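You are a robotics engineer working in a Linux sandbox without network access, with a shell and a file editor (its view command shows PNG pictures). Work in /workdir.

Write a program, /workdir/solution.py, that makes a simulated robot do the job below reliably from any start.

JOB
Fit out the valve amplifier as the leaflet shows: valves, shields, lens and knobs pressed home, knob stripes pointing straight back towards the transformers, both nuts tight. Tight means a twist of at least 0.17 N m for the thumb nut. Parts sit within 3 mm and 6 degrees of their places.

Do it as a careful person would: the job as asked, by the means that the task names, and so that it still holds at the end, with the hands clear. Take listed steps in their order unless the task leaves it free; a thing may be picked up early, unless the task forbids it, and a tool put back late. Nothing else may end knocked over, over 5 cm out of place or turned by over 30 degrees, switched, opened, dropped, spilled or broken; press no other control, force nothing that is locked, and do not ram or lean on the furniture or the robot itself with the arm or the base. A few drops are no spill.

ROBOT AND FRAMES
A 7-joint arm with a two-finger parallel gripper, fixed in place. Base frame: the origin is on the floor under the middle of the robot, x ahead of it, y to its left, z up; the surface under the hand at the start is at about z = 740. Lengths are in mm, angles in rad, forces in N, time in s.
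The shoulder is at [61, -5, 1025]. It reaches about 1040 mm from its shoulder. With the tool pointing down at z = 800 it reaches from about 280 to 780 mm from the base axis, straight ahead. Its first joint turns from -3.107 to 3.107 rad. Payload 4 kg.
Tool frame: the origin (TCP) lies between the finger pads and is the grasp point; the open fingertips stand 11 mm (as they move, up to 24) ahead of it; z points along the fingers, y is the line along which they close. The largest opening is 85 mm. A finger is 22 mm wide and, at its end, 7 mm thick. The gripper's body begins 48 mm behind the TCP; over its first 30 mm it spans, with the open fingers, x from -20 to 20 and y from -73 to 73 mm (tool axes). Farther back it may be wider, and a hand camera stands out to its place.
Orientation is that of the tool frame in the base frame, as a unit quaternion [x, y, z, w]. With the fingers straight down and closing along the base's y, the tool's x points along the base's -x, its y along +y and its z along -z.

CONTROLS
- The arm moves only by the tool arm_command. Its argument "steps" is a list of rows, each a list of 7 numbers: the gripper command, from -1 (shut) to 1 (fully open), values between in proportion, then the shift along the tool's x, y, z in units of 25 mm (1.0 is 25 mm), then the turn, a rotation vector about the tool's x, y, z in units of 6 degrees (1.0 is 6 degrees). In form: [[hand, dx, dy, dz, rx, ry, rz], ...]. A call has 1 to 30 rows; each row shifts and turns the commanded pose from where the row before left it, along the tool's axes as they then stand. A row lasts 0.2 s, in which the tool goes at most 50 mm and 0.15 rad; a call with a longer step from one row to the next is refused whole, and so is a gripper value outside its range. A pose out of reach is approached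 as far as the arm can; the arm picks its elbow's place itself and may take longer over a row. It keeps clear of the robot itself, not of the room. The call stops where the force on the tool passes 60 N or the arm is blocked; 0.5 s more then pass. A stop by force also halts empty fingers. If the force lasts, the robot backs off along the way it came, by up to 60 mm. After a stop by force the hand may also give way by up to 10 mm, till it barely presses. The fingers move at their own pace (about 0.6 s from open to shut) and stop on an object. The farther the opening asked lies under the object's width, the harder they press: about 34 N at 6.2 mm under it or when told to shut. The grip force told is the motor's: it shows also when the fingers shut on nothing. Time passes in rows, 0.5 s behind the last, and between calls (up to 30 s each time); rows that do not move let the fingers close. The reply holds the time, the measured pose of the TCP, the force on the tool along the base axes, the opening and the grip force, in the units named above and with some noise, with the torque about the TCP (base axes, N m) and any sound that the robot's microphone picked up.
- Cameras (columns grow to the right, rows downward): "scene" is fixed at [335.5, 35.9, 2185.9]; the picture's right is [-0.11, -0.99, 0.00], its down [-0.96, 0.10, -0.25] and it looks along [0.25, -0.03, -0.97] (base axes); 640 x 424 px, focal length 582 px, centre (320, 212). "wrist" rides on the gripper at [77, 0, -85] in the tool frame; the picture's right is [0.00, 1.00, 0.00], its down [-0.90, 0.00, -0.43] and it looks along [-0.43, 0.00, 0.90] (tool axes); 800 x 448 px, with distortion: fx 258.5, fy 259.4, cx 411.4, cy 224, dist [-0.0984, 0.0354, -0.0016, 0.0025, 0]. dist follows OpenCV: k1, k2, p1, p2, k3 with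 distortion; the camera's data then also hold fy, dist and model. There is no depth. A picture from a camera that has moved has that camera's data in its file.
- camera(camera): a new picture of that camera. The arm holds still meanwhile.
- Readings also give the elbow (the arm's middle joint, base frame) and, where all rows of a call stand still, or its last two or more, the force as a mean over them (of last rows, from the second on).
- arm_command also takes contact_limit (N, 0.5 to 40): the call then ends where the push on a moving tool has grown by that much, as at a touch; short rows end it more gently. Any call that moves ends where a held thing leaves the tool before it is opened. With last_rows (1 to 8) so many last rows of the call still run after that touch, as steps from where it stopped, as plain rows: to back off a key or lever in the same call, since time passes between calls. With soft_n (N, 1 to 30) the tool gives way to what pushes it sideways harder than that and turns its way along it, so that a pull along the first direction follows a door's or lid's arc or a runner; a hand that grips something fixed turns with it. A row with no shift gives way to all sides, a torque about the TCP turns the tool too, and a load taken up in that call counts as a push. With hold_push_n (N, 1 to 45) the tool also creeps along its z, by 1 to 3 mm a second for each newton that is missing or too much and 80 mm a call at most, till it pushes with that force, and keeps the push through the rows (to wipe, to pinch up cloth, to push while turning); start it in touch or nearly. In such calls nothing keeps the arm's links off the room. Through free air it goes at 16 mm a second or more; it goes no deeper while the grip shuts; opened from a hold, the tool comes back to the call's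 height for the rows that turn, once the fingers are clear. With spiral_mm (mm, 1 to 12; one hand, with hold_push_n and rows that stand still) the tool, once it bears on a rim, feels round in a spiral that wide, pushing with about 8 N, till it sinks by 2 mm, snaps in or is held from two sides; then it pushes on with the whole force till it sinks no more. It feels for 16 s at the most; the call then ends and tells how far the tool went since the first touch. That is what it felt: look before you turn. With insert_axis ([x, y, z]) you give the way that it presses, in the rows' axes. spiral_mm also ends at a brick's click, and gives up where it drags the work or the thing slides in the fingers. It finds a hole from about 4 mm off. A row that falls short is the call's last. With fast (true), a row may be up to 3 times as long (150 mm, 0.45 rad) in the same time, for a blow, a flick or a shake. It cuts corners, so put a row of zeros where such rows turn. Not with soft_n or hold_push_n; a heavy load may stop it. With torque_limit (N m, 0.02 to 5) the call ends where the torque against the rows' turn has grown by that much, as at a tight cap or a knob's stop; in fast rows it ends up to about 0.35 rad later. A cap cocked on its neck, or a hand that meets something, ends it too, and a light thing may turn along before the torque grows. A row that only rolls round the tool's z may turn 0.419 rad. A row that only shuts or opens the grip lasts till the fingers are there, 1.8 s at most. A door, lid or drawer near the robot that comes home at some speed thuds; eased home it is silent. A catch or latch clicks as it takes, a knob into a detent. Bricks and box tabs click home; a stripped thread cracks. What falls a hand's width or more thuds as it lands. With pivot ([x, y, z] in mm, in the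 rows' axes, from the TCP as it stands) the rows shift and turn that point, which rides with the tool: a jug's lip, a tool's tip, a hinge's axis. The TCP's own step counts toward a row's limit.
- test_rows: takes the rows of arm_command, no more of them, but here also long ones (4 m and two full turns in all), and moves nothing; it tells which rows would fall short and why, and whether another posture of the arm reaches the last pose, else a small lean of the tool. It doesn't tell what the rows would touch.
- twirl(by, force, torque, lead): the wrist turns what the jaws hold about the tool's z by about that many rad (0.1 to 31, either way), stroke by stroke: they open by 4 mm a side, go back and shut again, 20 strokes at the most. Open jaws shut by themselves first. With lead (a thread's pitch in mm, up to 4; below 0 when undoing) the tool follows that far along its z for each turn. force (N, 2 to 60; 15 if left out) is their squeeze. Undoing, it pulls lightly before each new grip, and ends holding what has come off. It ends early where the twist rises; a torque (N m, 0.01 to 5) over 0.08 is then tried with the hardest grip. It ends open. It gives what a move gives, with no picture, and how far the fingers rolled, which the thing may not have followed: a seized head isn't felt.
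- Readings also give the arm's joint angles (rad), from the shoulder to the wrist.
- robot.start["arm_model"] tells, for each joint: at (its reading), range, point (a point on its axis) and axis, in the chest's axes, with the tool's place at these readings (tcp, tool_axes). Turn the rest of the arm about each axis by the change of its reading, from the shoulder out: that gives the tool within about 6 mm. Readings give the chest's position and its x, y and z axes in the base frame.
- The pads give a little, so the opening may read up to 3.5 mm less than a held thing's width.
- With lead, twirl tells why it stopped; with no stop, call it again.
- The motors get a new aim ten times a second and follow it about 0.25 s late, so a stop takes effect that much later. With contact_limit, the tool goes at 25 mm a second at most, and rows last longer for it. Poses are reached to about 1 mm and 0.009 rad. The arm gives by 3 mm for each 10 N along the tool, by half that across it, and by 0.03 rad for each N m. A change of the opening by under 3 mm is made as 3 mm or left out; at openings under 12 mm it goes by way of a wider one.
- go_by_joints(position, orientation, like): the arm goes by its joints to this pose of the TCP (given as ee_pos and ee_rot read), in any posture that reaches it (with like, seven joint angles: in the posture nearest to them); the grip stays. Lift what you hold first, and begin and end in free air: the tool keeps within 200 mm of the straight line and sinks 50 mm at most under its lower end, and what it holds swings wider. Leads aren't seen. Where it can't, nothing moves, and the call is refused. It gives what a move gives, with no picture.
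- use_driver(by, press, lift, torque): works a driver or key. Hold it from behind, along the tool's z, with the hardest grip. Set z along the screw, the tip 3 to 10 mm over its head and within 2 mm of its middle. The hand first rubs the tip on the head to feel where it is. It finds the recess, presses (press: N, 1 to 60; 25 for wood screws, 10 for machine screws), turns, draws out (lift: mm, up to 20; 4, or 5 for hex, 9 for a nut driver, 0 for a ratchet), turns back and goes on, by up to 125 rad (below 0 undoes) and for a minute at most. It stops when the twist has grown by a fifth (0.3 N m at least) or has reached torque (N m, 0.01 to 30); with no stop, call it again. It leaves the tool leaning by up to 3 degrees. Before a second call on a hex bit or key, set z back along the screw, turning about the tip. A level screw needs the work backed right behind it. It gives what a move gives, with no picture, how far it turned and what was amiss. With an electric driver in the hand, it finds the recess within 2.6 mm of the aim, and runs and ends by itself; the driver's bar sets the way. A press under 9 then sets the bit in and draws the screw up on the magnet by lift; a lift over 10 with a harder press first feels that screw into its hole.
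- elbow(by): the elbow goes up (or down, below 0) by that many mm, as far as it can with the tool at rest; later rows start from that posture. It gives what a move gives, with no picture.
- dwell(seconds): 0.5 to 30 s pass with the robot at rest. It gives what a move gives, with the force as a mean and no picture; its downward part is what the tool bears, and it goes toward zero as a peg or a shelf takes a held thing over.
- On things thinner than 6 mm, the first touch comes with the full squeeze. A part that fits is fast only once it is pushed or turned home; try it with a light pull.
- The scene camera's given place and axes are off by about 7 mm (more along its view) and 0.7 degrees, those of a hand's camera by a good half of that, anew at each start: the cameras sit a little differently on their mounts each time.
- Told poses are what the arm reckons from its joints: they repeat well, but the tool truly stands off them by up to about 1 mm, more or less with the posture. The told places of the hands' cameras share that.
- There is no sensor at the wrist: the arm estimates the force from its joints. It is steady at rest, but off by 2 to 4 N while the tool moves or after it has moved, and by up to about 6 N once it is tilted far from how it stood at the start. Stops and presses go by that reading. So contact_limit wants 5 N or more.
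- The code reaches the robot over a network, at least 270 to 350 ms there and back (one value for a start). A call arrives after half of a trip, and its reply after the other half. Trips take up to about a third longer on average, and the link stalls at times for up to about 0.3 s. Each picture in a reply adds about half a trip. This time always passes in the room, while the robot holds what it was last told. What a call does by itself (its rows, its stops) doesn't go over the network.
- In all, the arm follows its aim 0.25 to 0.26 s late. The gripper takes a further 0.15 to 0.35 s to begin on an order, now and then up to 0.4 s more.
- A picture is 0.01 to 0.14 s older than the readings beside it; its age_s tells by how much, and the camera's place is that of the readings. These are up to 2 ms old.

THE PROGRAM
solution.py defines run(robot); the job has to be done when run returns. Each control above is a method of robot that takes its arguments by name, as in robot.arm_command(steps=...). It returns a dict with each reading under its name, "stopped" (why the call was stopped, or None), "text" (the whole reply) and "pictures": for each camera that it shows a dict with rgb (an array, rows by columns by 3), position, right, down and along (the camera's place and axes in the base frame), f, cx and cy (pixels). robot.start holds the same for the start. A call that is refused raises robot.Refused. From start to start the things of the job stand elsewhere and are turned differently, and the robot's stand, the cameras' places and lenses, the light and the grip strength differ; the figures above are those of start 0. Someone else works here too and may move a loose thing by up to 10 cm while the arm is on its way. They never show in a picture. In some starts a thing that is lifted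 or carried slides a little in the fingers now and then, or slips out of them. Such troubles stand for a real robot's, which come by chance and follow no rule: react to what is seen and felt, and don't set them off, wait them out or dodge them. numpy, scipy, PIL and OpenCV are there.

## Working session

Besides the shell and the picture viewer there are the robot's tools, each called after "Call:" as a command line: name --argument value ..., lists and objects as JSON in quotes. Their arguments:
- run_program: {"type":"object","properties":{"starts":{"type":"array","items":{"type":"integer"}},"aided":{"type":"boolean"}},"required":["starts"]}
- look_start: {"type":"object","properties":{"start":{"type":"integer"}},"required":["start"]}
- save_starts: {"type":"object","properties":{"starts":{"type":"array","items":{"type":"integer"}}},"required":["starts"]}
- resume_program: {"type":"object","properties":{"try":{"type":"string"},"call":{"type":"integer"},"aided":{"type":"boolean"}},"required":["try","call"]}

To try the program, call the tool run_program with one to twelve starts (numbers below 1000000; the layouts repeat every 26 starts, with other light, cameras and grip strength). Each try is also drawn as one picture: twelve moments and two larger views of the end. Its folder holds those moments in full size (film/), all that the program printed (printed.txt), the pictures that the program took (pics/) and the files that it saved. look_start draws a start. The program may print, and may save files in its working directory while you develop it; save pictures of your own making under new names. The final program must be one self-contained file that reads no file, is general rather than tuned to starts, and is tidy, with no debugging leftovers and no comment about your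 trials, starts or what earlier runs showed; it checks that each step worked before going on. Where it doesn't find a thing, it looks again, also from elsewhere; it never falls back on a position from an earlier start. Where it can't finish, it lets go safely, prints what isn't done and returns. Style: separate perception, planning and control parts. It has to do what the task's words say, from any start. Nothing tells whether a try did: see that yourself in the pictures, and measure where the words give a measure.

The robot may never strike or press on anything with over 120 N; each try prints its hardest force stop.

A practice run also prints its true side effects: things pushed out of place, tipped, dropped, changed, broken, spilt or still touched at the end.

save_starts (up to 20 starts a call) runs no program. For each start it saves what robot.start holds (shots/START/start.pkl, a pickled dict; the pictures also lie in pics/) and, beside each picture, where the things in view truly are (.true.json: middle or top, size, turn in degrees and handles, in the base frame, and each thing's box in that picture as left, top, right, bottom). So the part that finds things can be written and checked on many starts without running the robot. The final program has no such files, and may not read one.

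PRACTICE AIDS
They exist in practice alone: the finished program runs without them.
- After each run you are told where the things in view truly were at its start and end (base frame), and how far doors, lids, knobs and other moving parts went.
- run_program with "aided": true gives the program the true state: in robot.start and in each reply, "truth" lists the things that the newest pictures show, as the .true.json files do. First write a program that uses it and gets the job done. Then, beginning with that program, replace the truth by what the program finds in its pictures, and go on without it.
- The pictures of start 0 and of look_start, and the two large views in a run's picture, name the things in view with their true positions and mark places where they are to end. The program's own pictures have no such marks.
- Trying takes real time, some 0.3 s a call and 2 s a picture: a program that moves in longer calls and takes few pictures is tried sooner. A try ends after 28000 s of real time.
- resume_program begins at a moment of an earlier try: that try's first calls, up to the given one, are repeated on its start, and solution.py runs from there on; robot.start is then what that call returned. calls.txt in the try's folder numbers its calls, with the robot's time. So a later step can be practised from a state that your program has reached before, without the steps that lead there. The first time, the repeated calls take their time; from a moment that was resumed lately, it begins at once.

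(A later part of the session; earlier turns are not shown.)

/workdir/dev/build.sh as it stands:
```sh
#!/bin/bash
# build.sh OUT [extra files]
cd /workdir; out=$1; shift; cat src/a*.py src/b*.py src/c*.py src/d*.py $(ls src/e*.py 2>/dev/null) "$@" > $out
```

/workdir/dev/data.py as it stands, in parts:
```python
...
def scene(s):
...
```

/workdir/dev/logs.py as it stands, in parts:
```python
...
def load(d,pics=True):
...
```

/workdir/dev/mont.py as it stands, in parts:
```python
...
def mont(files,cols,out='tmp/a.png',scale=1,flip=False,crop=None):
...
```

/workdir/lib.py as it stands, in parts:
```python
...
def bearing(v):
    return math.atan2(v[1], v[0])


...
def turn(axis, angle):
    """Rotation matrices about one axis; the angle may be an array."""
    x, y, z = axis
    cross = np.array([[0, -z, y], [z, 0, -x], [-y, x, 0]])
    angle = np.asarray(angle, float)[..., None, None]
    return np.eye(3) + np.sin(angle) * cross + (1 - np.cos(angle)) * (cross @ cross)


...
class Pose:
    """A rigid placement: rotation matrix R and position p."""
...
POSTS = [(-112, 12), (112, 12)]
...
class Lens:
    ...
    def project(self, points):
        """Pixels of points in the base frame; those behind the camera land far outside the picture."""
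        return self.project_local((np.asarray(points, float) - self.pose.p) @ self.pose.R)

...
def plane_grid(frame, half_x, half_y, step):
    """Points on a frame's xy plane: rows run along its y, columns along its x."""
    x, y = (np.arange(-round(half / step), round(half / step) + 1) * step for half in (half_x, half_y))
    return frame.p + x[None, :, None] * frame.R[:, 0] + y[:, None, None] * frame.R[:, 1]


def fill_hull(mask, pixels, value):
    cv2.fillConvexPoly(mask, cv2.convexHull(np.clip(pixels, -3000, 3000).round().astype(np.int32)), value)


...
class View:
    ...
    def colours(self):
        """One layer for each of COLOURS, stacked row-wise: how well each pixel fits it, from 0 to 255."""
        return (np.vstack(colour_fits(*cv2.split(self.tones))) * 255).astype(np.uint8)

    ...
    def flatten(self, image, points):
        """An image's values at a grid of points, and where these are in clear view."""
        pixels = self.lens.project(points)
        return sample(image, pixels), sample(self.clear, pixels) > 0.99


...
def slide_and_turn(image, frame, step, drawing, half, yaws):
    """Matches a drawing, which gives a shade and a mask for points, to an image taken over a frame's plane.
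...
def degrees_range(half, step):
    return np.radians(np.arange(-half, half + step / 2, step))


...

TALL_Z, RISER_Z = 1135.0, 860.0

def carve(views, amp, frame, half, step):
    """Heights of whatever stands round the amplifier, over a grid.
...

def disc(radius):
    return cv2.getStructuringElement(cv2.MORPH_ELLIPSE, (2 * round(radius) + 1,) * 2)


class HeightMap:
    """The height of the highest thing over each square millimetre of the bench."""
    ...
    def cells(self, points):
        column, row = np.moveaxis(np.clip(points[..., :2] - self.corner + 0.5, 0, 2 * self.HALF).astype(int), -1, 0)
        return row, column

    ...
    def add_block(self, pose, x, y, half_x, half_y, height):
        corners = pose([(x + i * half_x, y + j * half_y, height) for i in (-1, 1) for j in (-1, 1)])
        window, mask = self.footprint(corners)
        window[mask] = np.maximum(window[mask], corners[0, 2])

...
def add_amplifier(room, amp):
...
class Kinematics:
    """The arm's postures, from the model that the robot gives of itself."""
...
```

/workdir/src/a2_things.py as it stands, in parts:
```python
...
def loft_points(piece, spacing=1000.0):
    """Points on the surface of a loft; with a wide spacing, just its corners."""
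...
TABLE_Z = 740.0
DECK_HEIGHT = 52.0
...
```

View /workdir/start0/pics/000_scene.png

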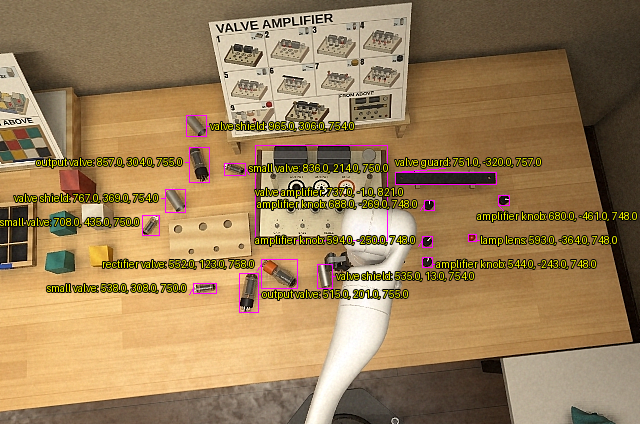

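View /workdir/tmp/a.png

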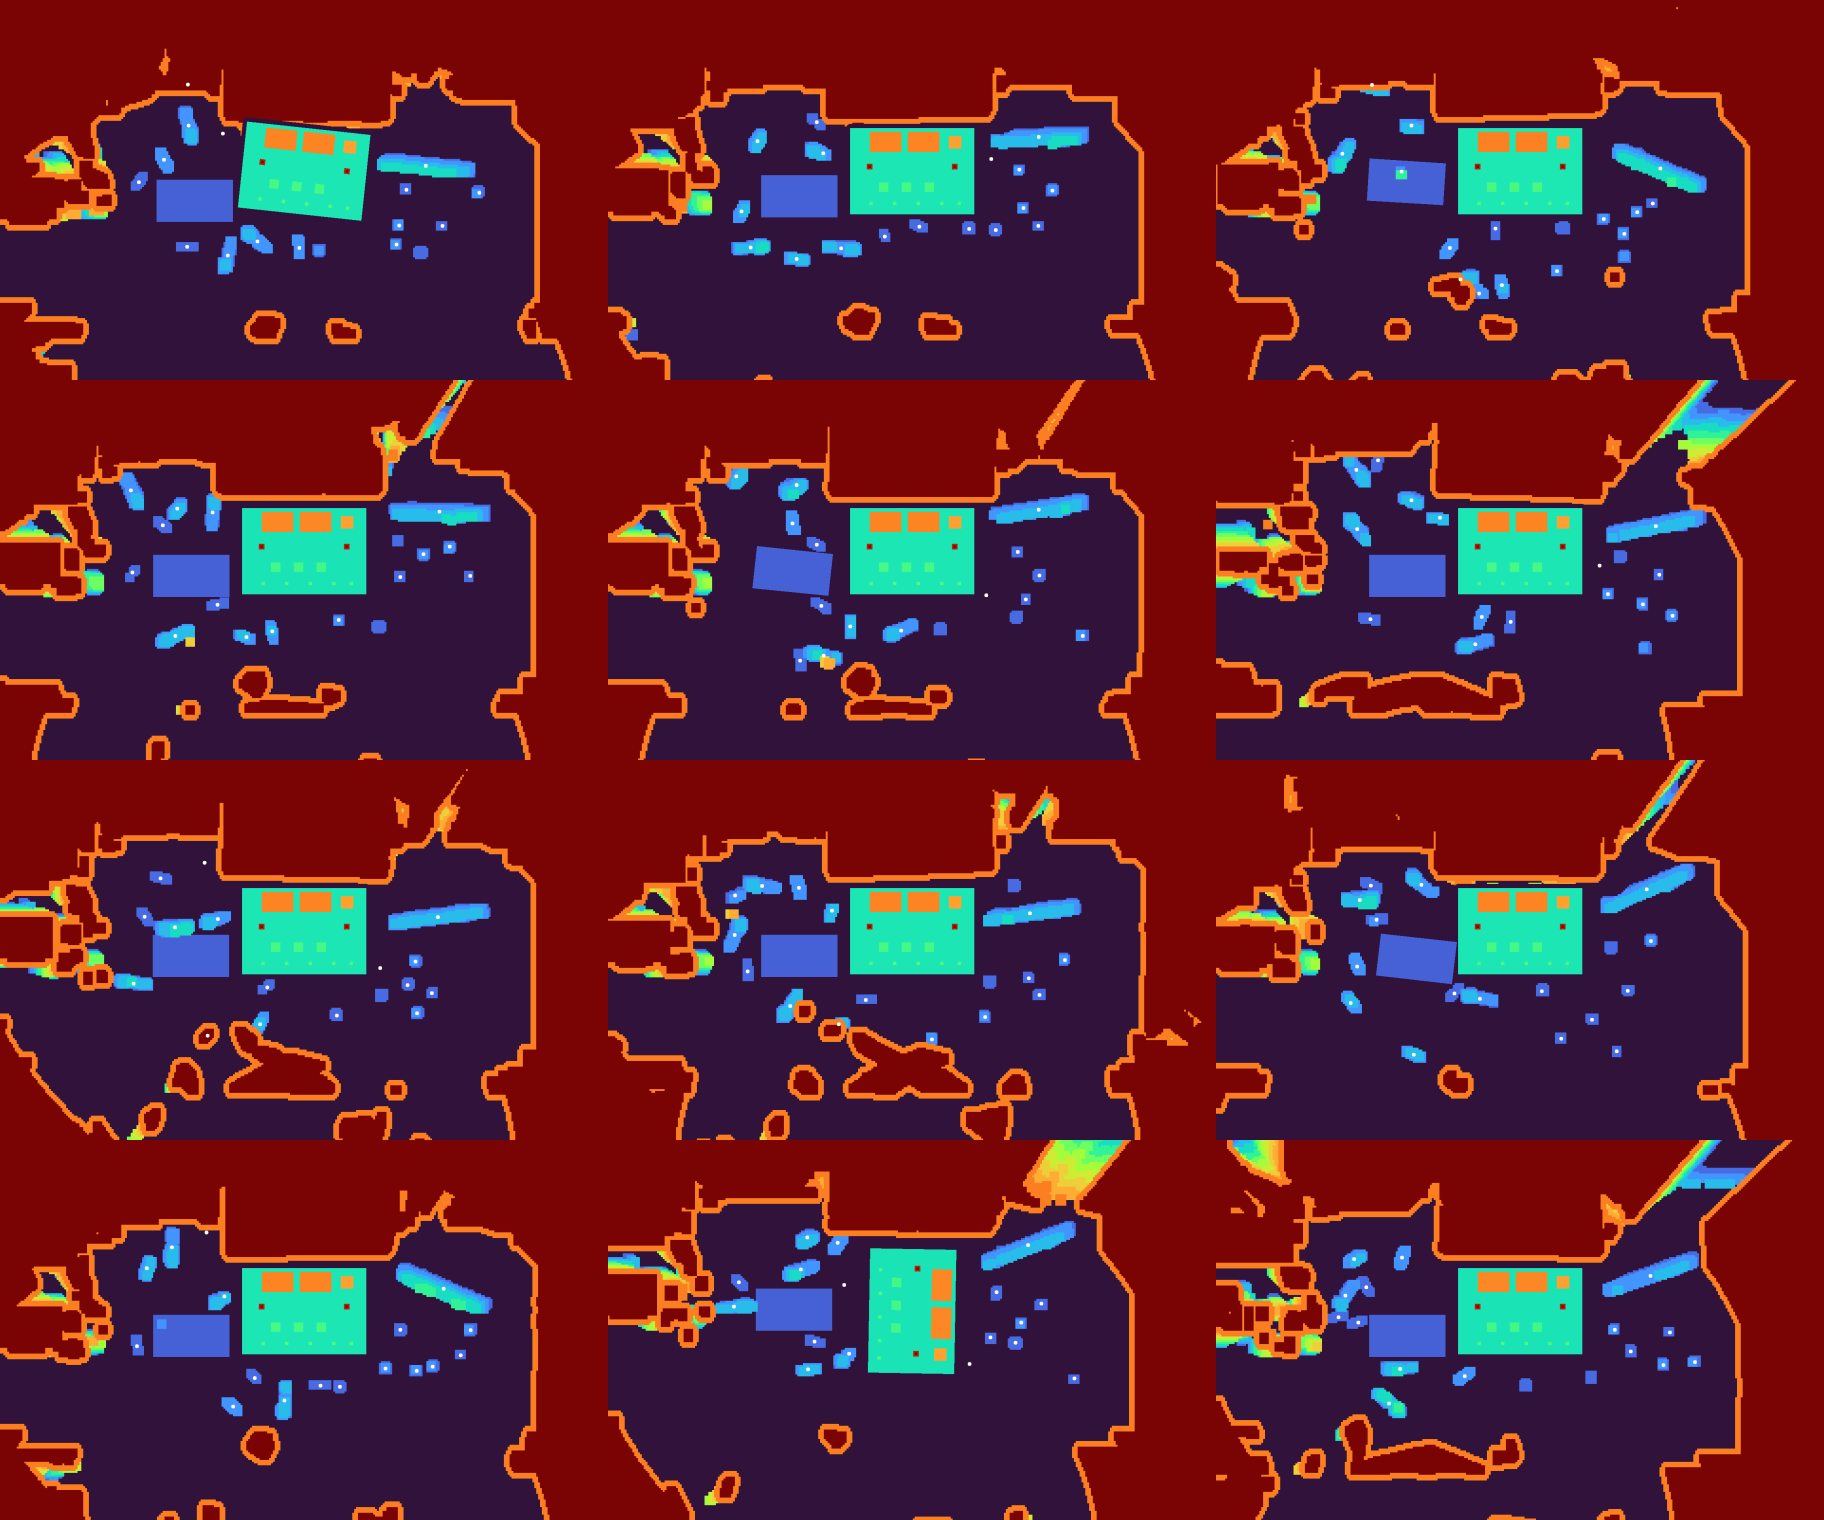

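```bash
cd /workdir; cat tmp/t9.py tmp/t6.py tmp/t1.py; cat dev/x0.py; ls runs; ls runs/014_start0 runs/014_start0/pics; cat shots/0/pics/*scene*.true.json | head -c 3000
```

```text
import sys,time; sys.path.insert(0,'.')
from dev.data import *
ims=[]
for s in range(12):
    V,amp,parts,T,_=scene(s); t0=time.time()
    rack=find_rack(V,amp.p); t1=time.time()
    H=carve(V,amp,Pose(np.eye(3),[*amp.p[:2],740]),800,5.)
    print(s,None if rack is None else (rack.p.round(1),round(math.degrees(bearing(rack.R[:,0])),1)),round(t1-t0,1),round(time.time()-t1,1))
    room=HeightMap(amp.p,cv2.resize(H,(1601,1601),interpolation=cv2.INTER_NEAREST)); add_amplifier(room,amp)
    if rack: room.add_block(rack,0,0,100,55,0)
    im=cv2.applyColorMap(((room.heights-740)*1.6).clip(0,255).astype(np.uint8),cv2.COLORMAP_TURBO)
    for k,p,t in parts: r,c=room.cells(p.p); cv2.circle(im,(int(c),int(r)),5,(255,255,255),-1)
    ims.append(np.ascontiguousarray(im.transpose(1,0,2)[::-1,::-1][350:1350]))
mont(ims,3,scale=.38)
import sys,time; sys.path.insert(0,'.')
from dev.data import *
ims=[]
def crop(c,V,txt):
    v=(best_views(c.pose.p,V,1,lambda a,b:True)+V)[0]; u=v.lens.project(c.pose.p); im=cv2.getRectSubPix(v.rgb,(120,120),tuple(map(float,u)))*(170/np.median(v.rgb[:260,:,0]))
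    im=cv2.resize(im[:,:,::-1].clip(0,255).astype(np.uint8),None,fx=1.6,fy=1.6); q=(v.lens.project(c.pose(surface(c.kind)[0]))-u+59.5)*1.6
    cv2.polylines(im,[cv2.convexHull(q.astype(np.int32))],True,(0,255,0)); cv2.putText(im,txt,(2,12),0,.45,(255,255,255)); ims.append(im)
for s in map(int,sys.argv[1:]):
    V,amp,parts,T,_=scene(s); t0=time.time()
    props=list(propose(V,LEAFLET_ORDER,amp.p,640)); t1=time.time()
    C=[]
    for k,pose in props:
        l=amp.inverse()(pose.p)
        if abs(l[0])<160 and abs(l[1])<110: continue
        C.append(examine(k,pose,best_views(pose.p,V,3,lambda a,b:True)))
    line=f'{s}:'
    for k in LEAFLET_ORDER:
        o=[];f=[]
        for c in sorted([c for c in C if c.kind is k],key=lambda c:-c.score):
            m=[(kk,p) for kk,p,t in parts if np.linalg.norm(p.p[:2]-c.pose.p[:2])<(7 if kk is k else 45)]; same=[p for kk,p in m if kk is k]
            if same:
                p=same[0]; a=math.degrees(wrap(bearing(c.pose.axis)-bearing(p.axis) if k.lying else bearing(c.pose.R[:,0])-bearing(p.R[:,0])))
                o.append(f'{c.score*100:.0f}'+(f'({a:.0f})' if k in(OUTPUT,RECTIFIER,SMALL,KNOB) and abs(a)>3.5 else ''))
                if c.score<.6: crop(c,V,f'{s} TRUE {k.name[:7]} {c.score:.2f}')
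            elif c.score>.5 and not(k is NUT and c.score>.75):
                o.append(f'{c.score*100:.0f}'+('~' if m else '?'))
                if not m: crop(c,V,f'{s} {k.name[:7]} {c.score:.2f}')
        line+=f' | {k.name[:3]} '+' '.join(o)
    print(line)
mont(ims[:48],8)
import sys,time,pickle; sys.path.insert(0,'.')
from dev.logs import *; from dev.mont import *; from lib import *
np.set_printoptions(suppress=True,precision=2,linewidth=200)
out={}
for s in range(12):
    P,T,_=shots(f'runs/014_start{s}'); V=[View(p,g,np.zeros(6)) for p,g in P]; t=time.time()
    ta=[t for t in T if t['name']=='valve amplifier'][0]
    amp=find_amplifier(V[0]); t1=time.time()
    if amp is None: print(s,'none'); amp=find_amplifier(V[9])
    r0=amp.p[:2]-ta['centre'][:2]
    amp,corr=calibrate(V,amp); out[s]=(amp.R,amp.p,corr)
    S=[find_marks(v,amp,2) for v in V]; e=np.array([v.lens.project(amp(p))-u for v,m in zip(V,S) for p,u in m])
    print(s,r0,amp.p-[*ta['centre'][:2],792],round(math.degrees(bearing(amp.R[:,0]))-ta['yaw'],2),corr*[1,1,1,57,57,57],[len(m) for m in S],e.std().round(2),round(t1-t,1),round(time.time()-t1,1))
pickle.dump(out,open('tmp/cal.pkl','wb'))
v=V[9]; im=v.rgb[:,:,::-1].copy(); im[...,2]+=80*(1-v.clear); cv2.imwrite('tmp/a.png',im*1.3)

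np.set_printoptions(suppress=True,linewidth=200,precision=1)
Z=np.array([0,0,1.])
def hd(a): return np.array([math.cos(math.radians(a)),math.sin(math.radians(a)),0])
def gcmd(gap): return gap/85*2-1
def W(x,y,z): return np.array([675+y-.4,-60-x-.2,791.+z])
def brief(tag,r,ref=0):
    extra=[l[:230] if 'commanded pose now' not in l else 'contact' for l in r['text'].split('\n') if not l.startswith(('time_s','ee_','wrist_f','torque:','finger','grasp_f','joint','elbow','chest','mean f'))]
    print(tag,'t',r['time_s'],'p',np.array(r['ee_pos'])-ref,'F',r['wrist_force'],'T',r['torque'],'gap',r['finger_gap'],r['grasp_force'],extra)
def truth(a,name,near,tag='',cam='wrist'):
    r=a.r.camera(camera=cam); pic=r['pictures'][cam]
    if tag:
        cv2.imwrite(f'v_{tag}.png',pic['rgb'][:,:,::-1]); pickle.dump(dict(pic=pic,p=a.p,R=a.R,truth=r.get('truth')),open(tag+'.pkl','wb'))
    T=[t for t in r['truth'] if name in t['name']]
    if not T: print('  truth none'); return
    t=min(T,key=lambda t:np.linalg.norm(np.array(t['centre'])-near)); print('  truth',tag,t['centre'],'exp',np.array(near),'yaw',t['yaw'],'tilt',t['tilt'],{k:v for k,v in t.items() if k not in('name','centre','size','yaw','tilt','foot_top_z','box')}); return t
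def exact(a,p,R,n=2):
    for i in range(n):
        a.move(p,R,step=20); a.grip(a.g,2)
        if np.linalg.norm(a.p-p)<.25: break
def pick_lying(a,k,c,u,s,pitch,gap,gz=14):
    uh=unit([u[0],u[1],0]); t=math.radians(pitch)
    R=frame(-uh*math.sin(t)-Z*math.cos(t),-uh*math.cos(t)+Z*math.sin(t)); p=c+s*u-R[:,2]*gz
    goj(a,k,np.r_[(p-R[:,2]*60)[:2],960],R); a.g=gcmd(gap); a.move(p-R[:,2]*60,R); a.move(p-R[:,2]*10,R); exact(a,p,R); brief('at',a.last,p)
    r=a.grip(-1,1); brief('grip',r,p)
    return a.R.T@(c-a.p), a.R.T@u
def place_pose(ct,ut,c,az):
    zt=np.array([0,0,1.]); R=frame(Z,hd(az))@frame(ut,zt).T
    return c-R@ct,R
def push(a,n,rows=10,**kw):
    return a.take(a.r.arm_command(steps=[[a.g,0,0,0,0,0,0]]*rows,hold_push_n=n,insert_axis=list(map(float,a.R.T@-Z)),**kw))
def fit(a,k,name,ct,ut,seat,az,hover,off,force,tag,spiral=4,opening=45,R=None):
    p,R0=place_pose(ct,ut,seat,az) if R is None else (seat-R@ct,R); R=R0
    a.move(np.r_[a.p[:2],max(a.p[2],990)])
    goj(a,k,np.r_[p[:2],1010],R); a.move(p+Z*(hover+10),R); exact(a,p+Z*hover+off,R); truth(a,name,a.p+a.R@ct,tag+'h')
    r=a.move(p+off-Z*2,R,step=2,contact_limit=6); brief('touch',r,p)
    brief('spiral',push(a,force,2,spiral_mm=spiral),p); truth(a,name,a.p+a.R@ct,tag+'s')
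    brief('push',push(a,force,6),p)
    brief('open',a.grip(gcmd(opening)),p); a.move(a.p-a.R[:,2]*50); truth(a,name,seat,tag+'e')
def W(x,y,z): return np.array([AMP[0]+y,AMP[1]-x,792.+z])
def pick_top(a,k,c,R,gap,gz):
    p=c-R[:,2]*gz
    goj(a,k,np.r_[p[:2],960],R); a.g=gcmd(gap); a.move(p+Z*30,R); exact(a,p,R); brief('at',a.last,p)
    r=a.grip(-1,1); brief('grip',r,p)
    return a.R.T@(c-a.p), a.R.T@Z
002_start1
004_start0
005_start0
006_start3
007_start3
008_start3
009_start3
010_start7
011_start7
012_start3
013_start17
013_start2
013_start23
013_start24
014_start0
014_start1
014_start10
014_start11
014_start2
014_start3
014_start4
014_start5
014_start6
014_start7
014_start8
014_start9
015_start2
015_start5
runs/014_start0:
calls.txt
film
film.png
log.pkl
pics
printed.txt
solution.py

runs/014_start0/pics:
000_scene.json
000_scene.png
000_wrist.json
000_wrist.png
003_wrist.json
003_wrist.png
006_wrist.json
006_wrist.png
008_wrist.json
008_wrist.png
011_wrist.json
011_wrist.png
013_wrist.json
013_wrist.png
016_wrist.json
016_wrist.png
018_wrist.json
018_wrist.png
021_wrist.json
021_wrist.png
023_wrist.json
023_wrist.png
026_wrist.json
026_wrist.png
028_wrist.json
028_wrist.png
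031_wrist.json
031_wrist.png
033_wrist.json
033_wrist.png
036_wrist.json
036_wrist.png
038_wrist.json
038_wrist.png
041_wrist.json
041_wrist.png
043_wrist.json
043_wrist.png
{"time_s": 0.0, "things": [{"name": "valve amplifier", "centre": [737.0, -1.0, 821.0], "size": [324.0, 224.0, 162.0], "yaw": -96.0, "tilt": 0, "foot_top_z": [740.0, 902.0], "box": [255, 145, 387, 240]}, {"name": "valve guard", "centre": [751.0, -320.0, 757.0], "size": [254.0, 30.0, 6.0], "yaw": -96.0, "tilt": 0, "foot_top_z": [754.0, 760.0], "box": [395, 172, 496, 184]}, {"name": "small valve", "centre": [708.0, 435.0, 750.0], "size": [20.0, 20.0, 55.0], "yaw": -129.0, "tilt": 90, "foot_top_z": [740.0, 760.0], "box": [142, 215, 159, 235]}, {"name": "small valve", "centre": [538.0, 308.0, 750.0], "size": [20.0, 20.0, 55.0], "yaw": 1.0, "tilt": 90, "foot_top_z": [740.0, 760.0], "box": [193, 283, 216, 293]}, {"name": "small valve", "centre": [836.0, 214.0, 750.0], "size": [20.0, 20.0, 55.0], "yaw": -26.0, "tilt": 90, "foot_top_z": [740.0, 760.0], "box": [224, 163, 245, 175]}, {"name": "output valve", "centre": [857.0, 304.0, 755.0], "size": [33.0, 32.0, 95.0], "yaw": 104.0, "tilt": 92, "foot_top_z": [735.0, 776.0], "box": [189, 147, 209, 182]}, {"name": "output valve", "centre": [515.0, 201.0, 755.0], "size": [33.0, 32.0, 95.0], "yaw": 75.0, "tilt": 92, "foot_top_z": [735.0, 776.0], "box": [239, 273, 258, 312]}, {"name": "rectifier valve", "centre": [552.0, 123.0, 758.0], "size": [39.0, 38.0, 99.0], "yaw": -41.0, "tilt": 85, "foot_top_z": [735.0, 781.0], "box": [261, 259, 297, 288]}, {"name": "valve shield", "centre": [767.0, 369.0, 754.0], "size": [28.0, 28.0, 54.0], "yaw": 29.0, "tilt": 90, "foot_top_z": [740.0, 768.0], "box": [165, 189, 185, 212]}, {"name": "valve shield", "centre": [965.0, 306.0, 754.0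], "size": [28.0, 28.0, 54.0], "yaw": 34.0, "tilt": 90, "foot_top_z": [740.0, 768.0], "box": [186, 115, 206, 136]}, {"name": "valve shield", "centre": [535.0, 13.0, 754.0], "size": [28.0, 28.0, 54.0], "yaw": -174.0, "tilt": 90, "foot_top_z": [740.0, 768.0], "box": [317, 264, 332, 288]}, {"name": "amplifier knob", "centre": [688.0, -269.0, 748.0], "size": [23.0, 23.0, 17.0], "yaw": -102.0, "tilt": 0, "foot_top_z": [740.0, 757.0], "box": [424, 200, 434, 210]}, {"name": "amplifier knob", "centre": [594.0, -250.0, 748.0], "size": [23.0, 23.0, 17.0], "yaw": -140.0, "tilt": 0, "foot_top_z": [740.0, 757.0], "box": [422, 236, 432, 247]}, {"name": "amplifier knob", "centre": [544.0, -243.0, 748.0], "size": [23.0, 23.0, 17.0], "yaw": -112.0, "tilt": 0, "foot_top_z": [740.0, 757.0], "box": [422, 257, 432, 267]}, {"name": "amplifier knob", "centre": [680.0, -461.0, 748.0], "size": [23.0, 23.0, 17.0], "yaw": 164.0, "tilt": 0, "foot_top_z": [740.0, 757.0], "box": [498, 195, 509, 205]}, {"name": "lamp lens", "centre": [593.0, -364.0, 748.0], "size": [17.0, 17.0, 16.0], "yaw": -134.0, "tilt": 0, "foot_top_z": [740.0, 756.0], "box": [468, 234, 476, 241]}]}
```

```bash
cd /workdir; cat > tmp/u1.py <<'E'
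import sys; sys.path.insert(0,'.')
from dev.data import *
import json,glob
for s in range(26):
    T=[]
    for f in glob.glob(f'shots/{s}/pics/*.true.json'):
        T+=json.load(open(f))['things']
    a=[t for t in T if t['name']=='valve amplifier'][0]; c=np.array(a['centre']); A=Pose(turn(Z,math.radians(a['yaw'])),c)
    st=pickle.load(open(f'shots/{s}/start.pkl','rb')); k=Kinematics(st)
    g=[t for t in T if t['name']=='valve guard']
    print(s,c[:2],a['yaw'],'sh',k.shoulder.round(),'posts',[round(np.linalg.norm((A([x,y,0])-k.shoulder)[:2])) for x,y in POSTS],'guard',[(t['centre'][:2],t['yaw']) for t in g[:1]])
print(k.upper,k.fore,k.hand,k.low,k.high)
V,amp,parts,T,_=scene(10)
mont([v.rgb[:,:,::-1].clip(0,255).astype(np.uint8) for v in (V[0],V[13],V[14],V[15])],2)
E
dev/build.sh lib.py; python3 tmp/u1.py
```

```text
0 [737.  -1.] -96.0 sh [  60.    0. 1025.] posts [709, 687] guard [([751.0, -320.0], -96.0)]
1 [725. -60.] -90.0 sh [  60.    0. 1025.] posts [679, 698] guard [([815.0, -392.0], -88.0)]
2 [675. -60.] -90.0 sh [  60.   -0. 1025.] posts [629, 650] guard [([681.0, -428.0], -113.0)]
3 [675. -60.] -90.0 sh [  60.    0. 1025.] posts [629, 650] guard [([778.0, -416.0], -92.0)]
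4 [675. -60.] -90.0 sh [  60.    0. 1025.] posts [629, 650] guard [([784.0, -393.0], -81.0)]
5 [ 625. -260.] -90.0 sh [  60.    0. 1025.] posts [596, 687] guard [([691.0, -616.0], -79.0)]
6 [625. -60.] -90.0 sh [  60.   -0. 1025.] posts [579, 602] guard [([663.0, -413.0], -82.0)]
7 [625. -10.] -90.0 sh [  60.    0. 1025.] posts [586, 590] guard [([672.0, -320.0], -83.0)]
8 [ 725. -110.] -90.0 sh [  60.    0. 1025.] posts [677, 713] guard [([836.0, -444.0], -67.0)]
9 [675. -10.] -90.0 sh [  60.    0. 1025.] posts [635, 639] guard [([734.0, -377.0], -113.0)]
10 [ 656. -175.] 179.0 sh [  60.    0. 1025.] posts [733, 518] guard [([828.0, -480.0], -68.0)]
11 [ 625. -260.] -90.0 sh [  60.    0. 1025.] posts [596, 687] guard [([719.0, -603.0], -71.0)]
12 [ 470. -484.] -135.0 sh [  60.   -0. 1025.] posts [647, 665] guard [([288.0, -810.0], -118.0)]
13 [499. -55.] 177.0 sh [  60.    0. 1025.] posts [555, 332] guard [([693.0, -358.0], -120.0)]
14 [675. -10.] -90.0 sh [  60.   -0. 1025.] posts [635, 639] guard [([736.0, -338.0], -107.0)]
15 [ 675. -160.] -90.0 sh [  60.   -0. 1025.] posts [629, 683] guard [([711.0, -492.0], -94.0)]
16 [ 625. -360.] -90.0 sh [  60.   -0. 1025.] posts [628, 746] guard [([695.0, -689.0], -116.0)]
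17 [ 675. -110.] -90.0 sh [  60.    0. 1025.] posts [627, 665] guard [([718.0, -422.0], -86.0)]
18 [ 625. -160.] -90.0 sh [  60.    0. 1025.] posts [579, 638] guard [([682.0, -478.0], -85.0)]
19 [725.  40.] -90.0 sh [  60.    0. 1025.] posts [694, 681] guard [([774.0, -288.0], -87.0)]
20 [625. -10.] -90.0 sh [  60.    0. 1025.] posts [586, 590] guard [([764.0, -344.0], -82.0)]
21 [725. -10.] -90.0 sh [  60.   -0. 1025.] posts [685, 688] guard [([783.0, -322.0], -88.0)]
22 [675. -60.] -90.0 sh [  60.    0. 1025.] posts [629, 650] guard [([761.0, -416.0], -82.0)]
23 [704.   5.] 6.0 sh [  60.    0. 1025.] posts [531, 755] guard [([777.0, -268.0], -113.0)]
24 [ 625. -260.] -90.0 sh [  60.   -0. 1025.] posts [596, 687] guard [([708.0, -596.0], -97.0)]
25 [526. -32.] 10.0 sh [  60.    0. 1025.] posts [356, 574] guard [([652.0, -347.0], -79.0)]
420.74920039106405 314.44790368231315 309.50013781843836 [-3.05 -2.2  -3.05  0.03 -3.05 -2.04 -3.05] [3.05 2.2  3.05 2.53 3.05 2.04 3.05]
```

View /workdir/tmp/a.png

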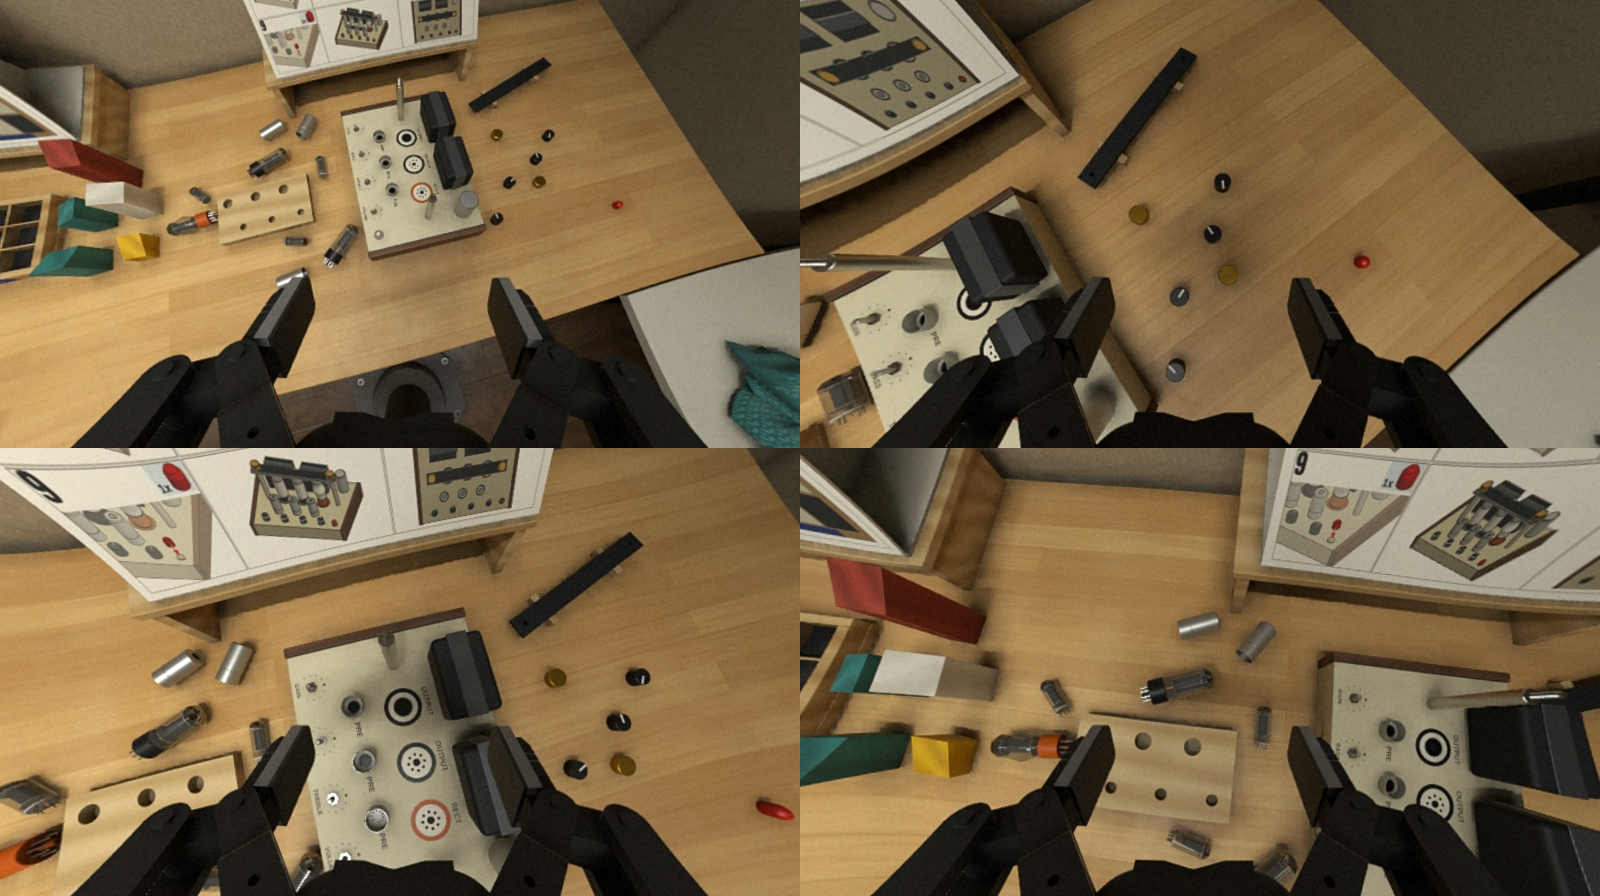

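```bash
cd /workdir; python3 - <<'E'
s=open('src/b3_room.py').read()
i=s.index('TALL_Z, RISER_Z'); j=s.index('def disc(')
s=s[:i]+'''def carve(views, amp, table, step):
    """For some levels over a grid on the table, where space may be filled.

    Space is empty where some view looks through it at bare wood or at the amplifier. What lies between
    the robot and the table's edge is empty too.
    """
    levels = np.arange(TABLE_Z + 8, RISER_Z + 10, 10)
    empty = np.zeros((len(levels), *table.shape[:2]), bool)
    chassis = amp(loft_points([(z, -164, 164, -114, 114) for z in (0, -DECK_HEIGHT)], 20))
    for view in views:
        bare = cv2.erode((view.colours[:len(view.rgb)] > 128).astype(np.uint8), np.ones((3, 3)))
        if np.all((chassis - view.lens.pose.p) @ view.lens.pose.axis > 20):
            fill_hull(bare, view.lens.project(chassis), 1)
        for level, z in zip(empty, levels):
            values, clear = view.flatten(bare, table + (z - TABLE_Z) * Z)
            level |= clear & (values > 0)
    near = np.hypot(table[..., 0], table[..., 1])
    beyond = cv2.morphologyEx((~empty[0]).astype(np.uint8), cv2.MORPH_CLOSE, disc(12 / step))
    _, labels = cv2.connectedComponents((beyond & (near < np.linalg.norm(amp.p[:2]) - 100)).astype(np.uint8))
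    floor = (labels == labels.flat[near.argmin()]) & (labels > 0)
    floor &= cv2.dilate(cv2.morphologyEx(floor.astype(np.uint8), cv2.MORPH_OPEN, disc(70 / step)), disc(15 / step)) > 0
    return levels, ~empty & ~floor


def find_leaflet(filled, frame, step, amp):
    """The middle of the leaflet's lower edge, with y towards its back, from where space at that height is filled."""
    def outline(x, y):
        return (y > 0) & (np.abs(x) < 212), (np.abs(x) < 260) & (y > -40) & (y < 70)

    facing = bearing(amp.p) - math.pi / 2
    score, pose = slide_and_turn(filled, frame, step, outline, 280, facing + degrees_range(50, 1))
    print('leaflet',round(score,2))
    return pose


'''+s[j:]
open('src/b3_room.py','w').write(s)
s=open('src/a2_things.py').read()
s+='''
# ---- The leaflet leans back on a riser: origin in the middle of its lower edge, y to the back ----

RISER_Z = 850.0
LEAFLET_SIZE = (420.0, 193.0, 265.0)
'''
open('src/a2_things.py','w').write(s)
E
cat > tmp/t9.py <<'E'
import sys,time; sys.path.insert(0,'.')
from dev.data import *
ims=[]
for s in range(12):
    V,amp,parts,T,_=scene(s); t0=time.time()
    F=Pose(np.eye(3),[*amp.p[:2],740]); table=plane_grid(F,800,800,5.)
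    lv,fil=carve(V,amp,table,5.)
    k=56
    L=find_leaflet(fil[-1][k:-k,k:-k],F,5.,amp)
    tl=[t for t in T if 'leaflet' in t['name']]
    print(s,(L.p-amp.p)[:2],round(math.degrees(bearing(L.R[:,0])),1),[(t['centre'],t['yaw']) for t in tl],round(time.time()-t0,1))
    H=740+10*np.cumprod([cv2.morphologyEx(f.astype(np.uint8),cv2.MORPH_OPEN,np.ones((3,3))) for f in fil],axis=0).sum(0).astype(np.float32)
    room=HeightMap(amp.p,cv2.resize(H,(1601,1601),interpolation=cv2.INTER_NEAREST)); add_amplifier(room,amp)
    room.add_block(L,0,100,210,100,160)
    im=cv2.applyColorMap(((room.heights-740)*1.6).clip(0,255).astype(np.uint8),cv2.COLORMAP_TURBO)
    for k,p,t in parts: r,c=room.cells(p.p); cv2.circle(im,(int(c),int(r)),5,(255,255,255),-1)
    ims.append(np.ascontiguousarray(im.transpose(1,0,2)[::-1,::-1][350:1350]))
mont(ims,3,scale=.38)
E
dev/build.sh lib.py; python3 tmp/t9.py
```

```text
leaflet 0.89
0 [138.5   -8.09] -91.0 [] 1.5
leaflet 0.94
1 [145.11   8.99] -89.6 [] 1.4
leaflet 0.96
2 [153.69   4.81] -90.0 [] 1.4
leaflet 0.96
3 [155.23  12.28] -89.1 [] 1.4
leaflet 0.97
4 [148.09   0.51] -91.1 [] 1.4
leaflet 0.94
5 [151.05   2.47] -92.5 [] 1.4
leaflet 0.97
6 [149.02  -4.28] -91.5 [([873.0, -65.0, 983.0], -91.0)] 1.4
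leaflet 0.97
7 [154.05   2.06] -87.9 [] 1.4
leaflet 0.9
8 [153.01   5.55] -90.7 [] 1.4
leaflet 0.95
9 [150.81 -13.82] -89.9 [] 1.4
leaflet 0.95
10 [215.47  -0.23] -91.0 [] 1.4
leaflet 0.95
11 [151.36  -4.56] -91.5 [] 1.4
```

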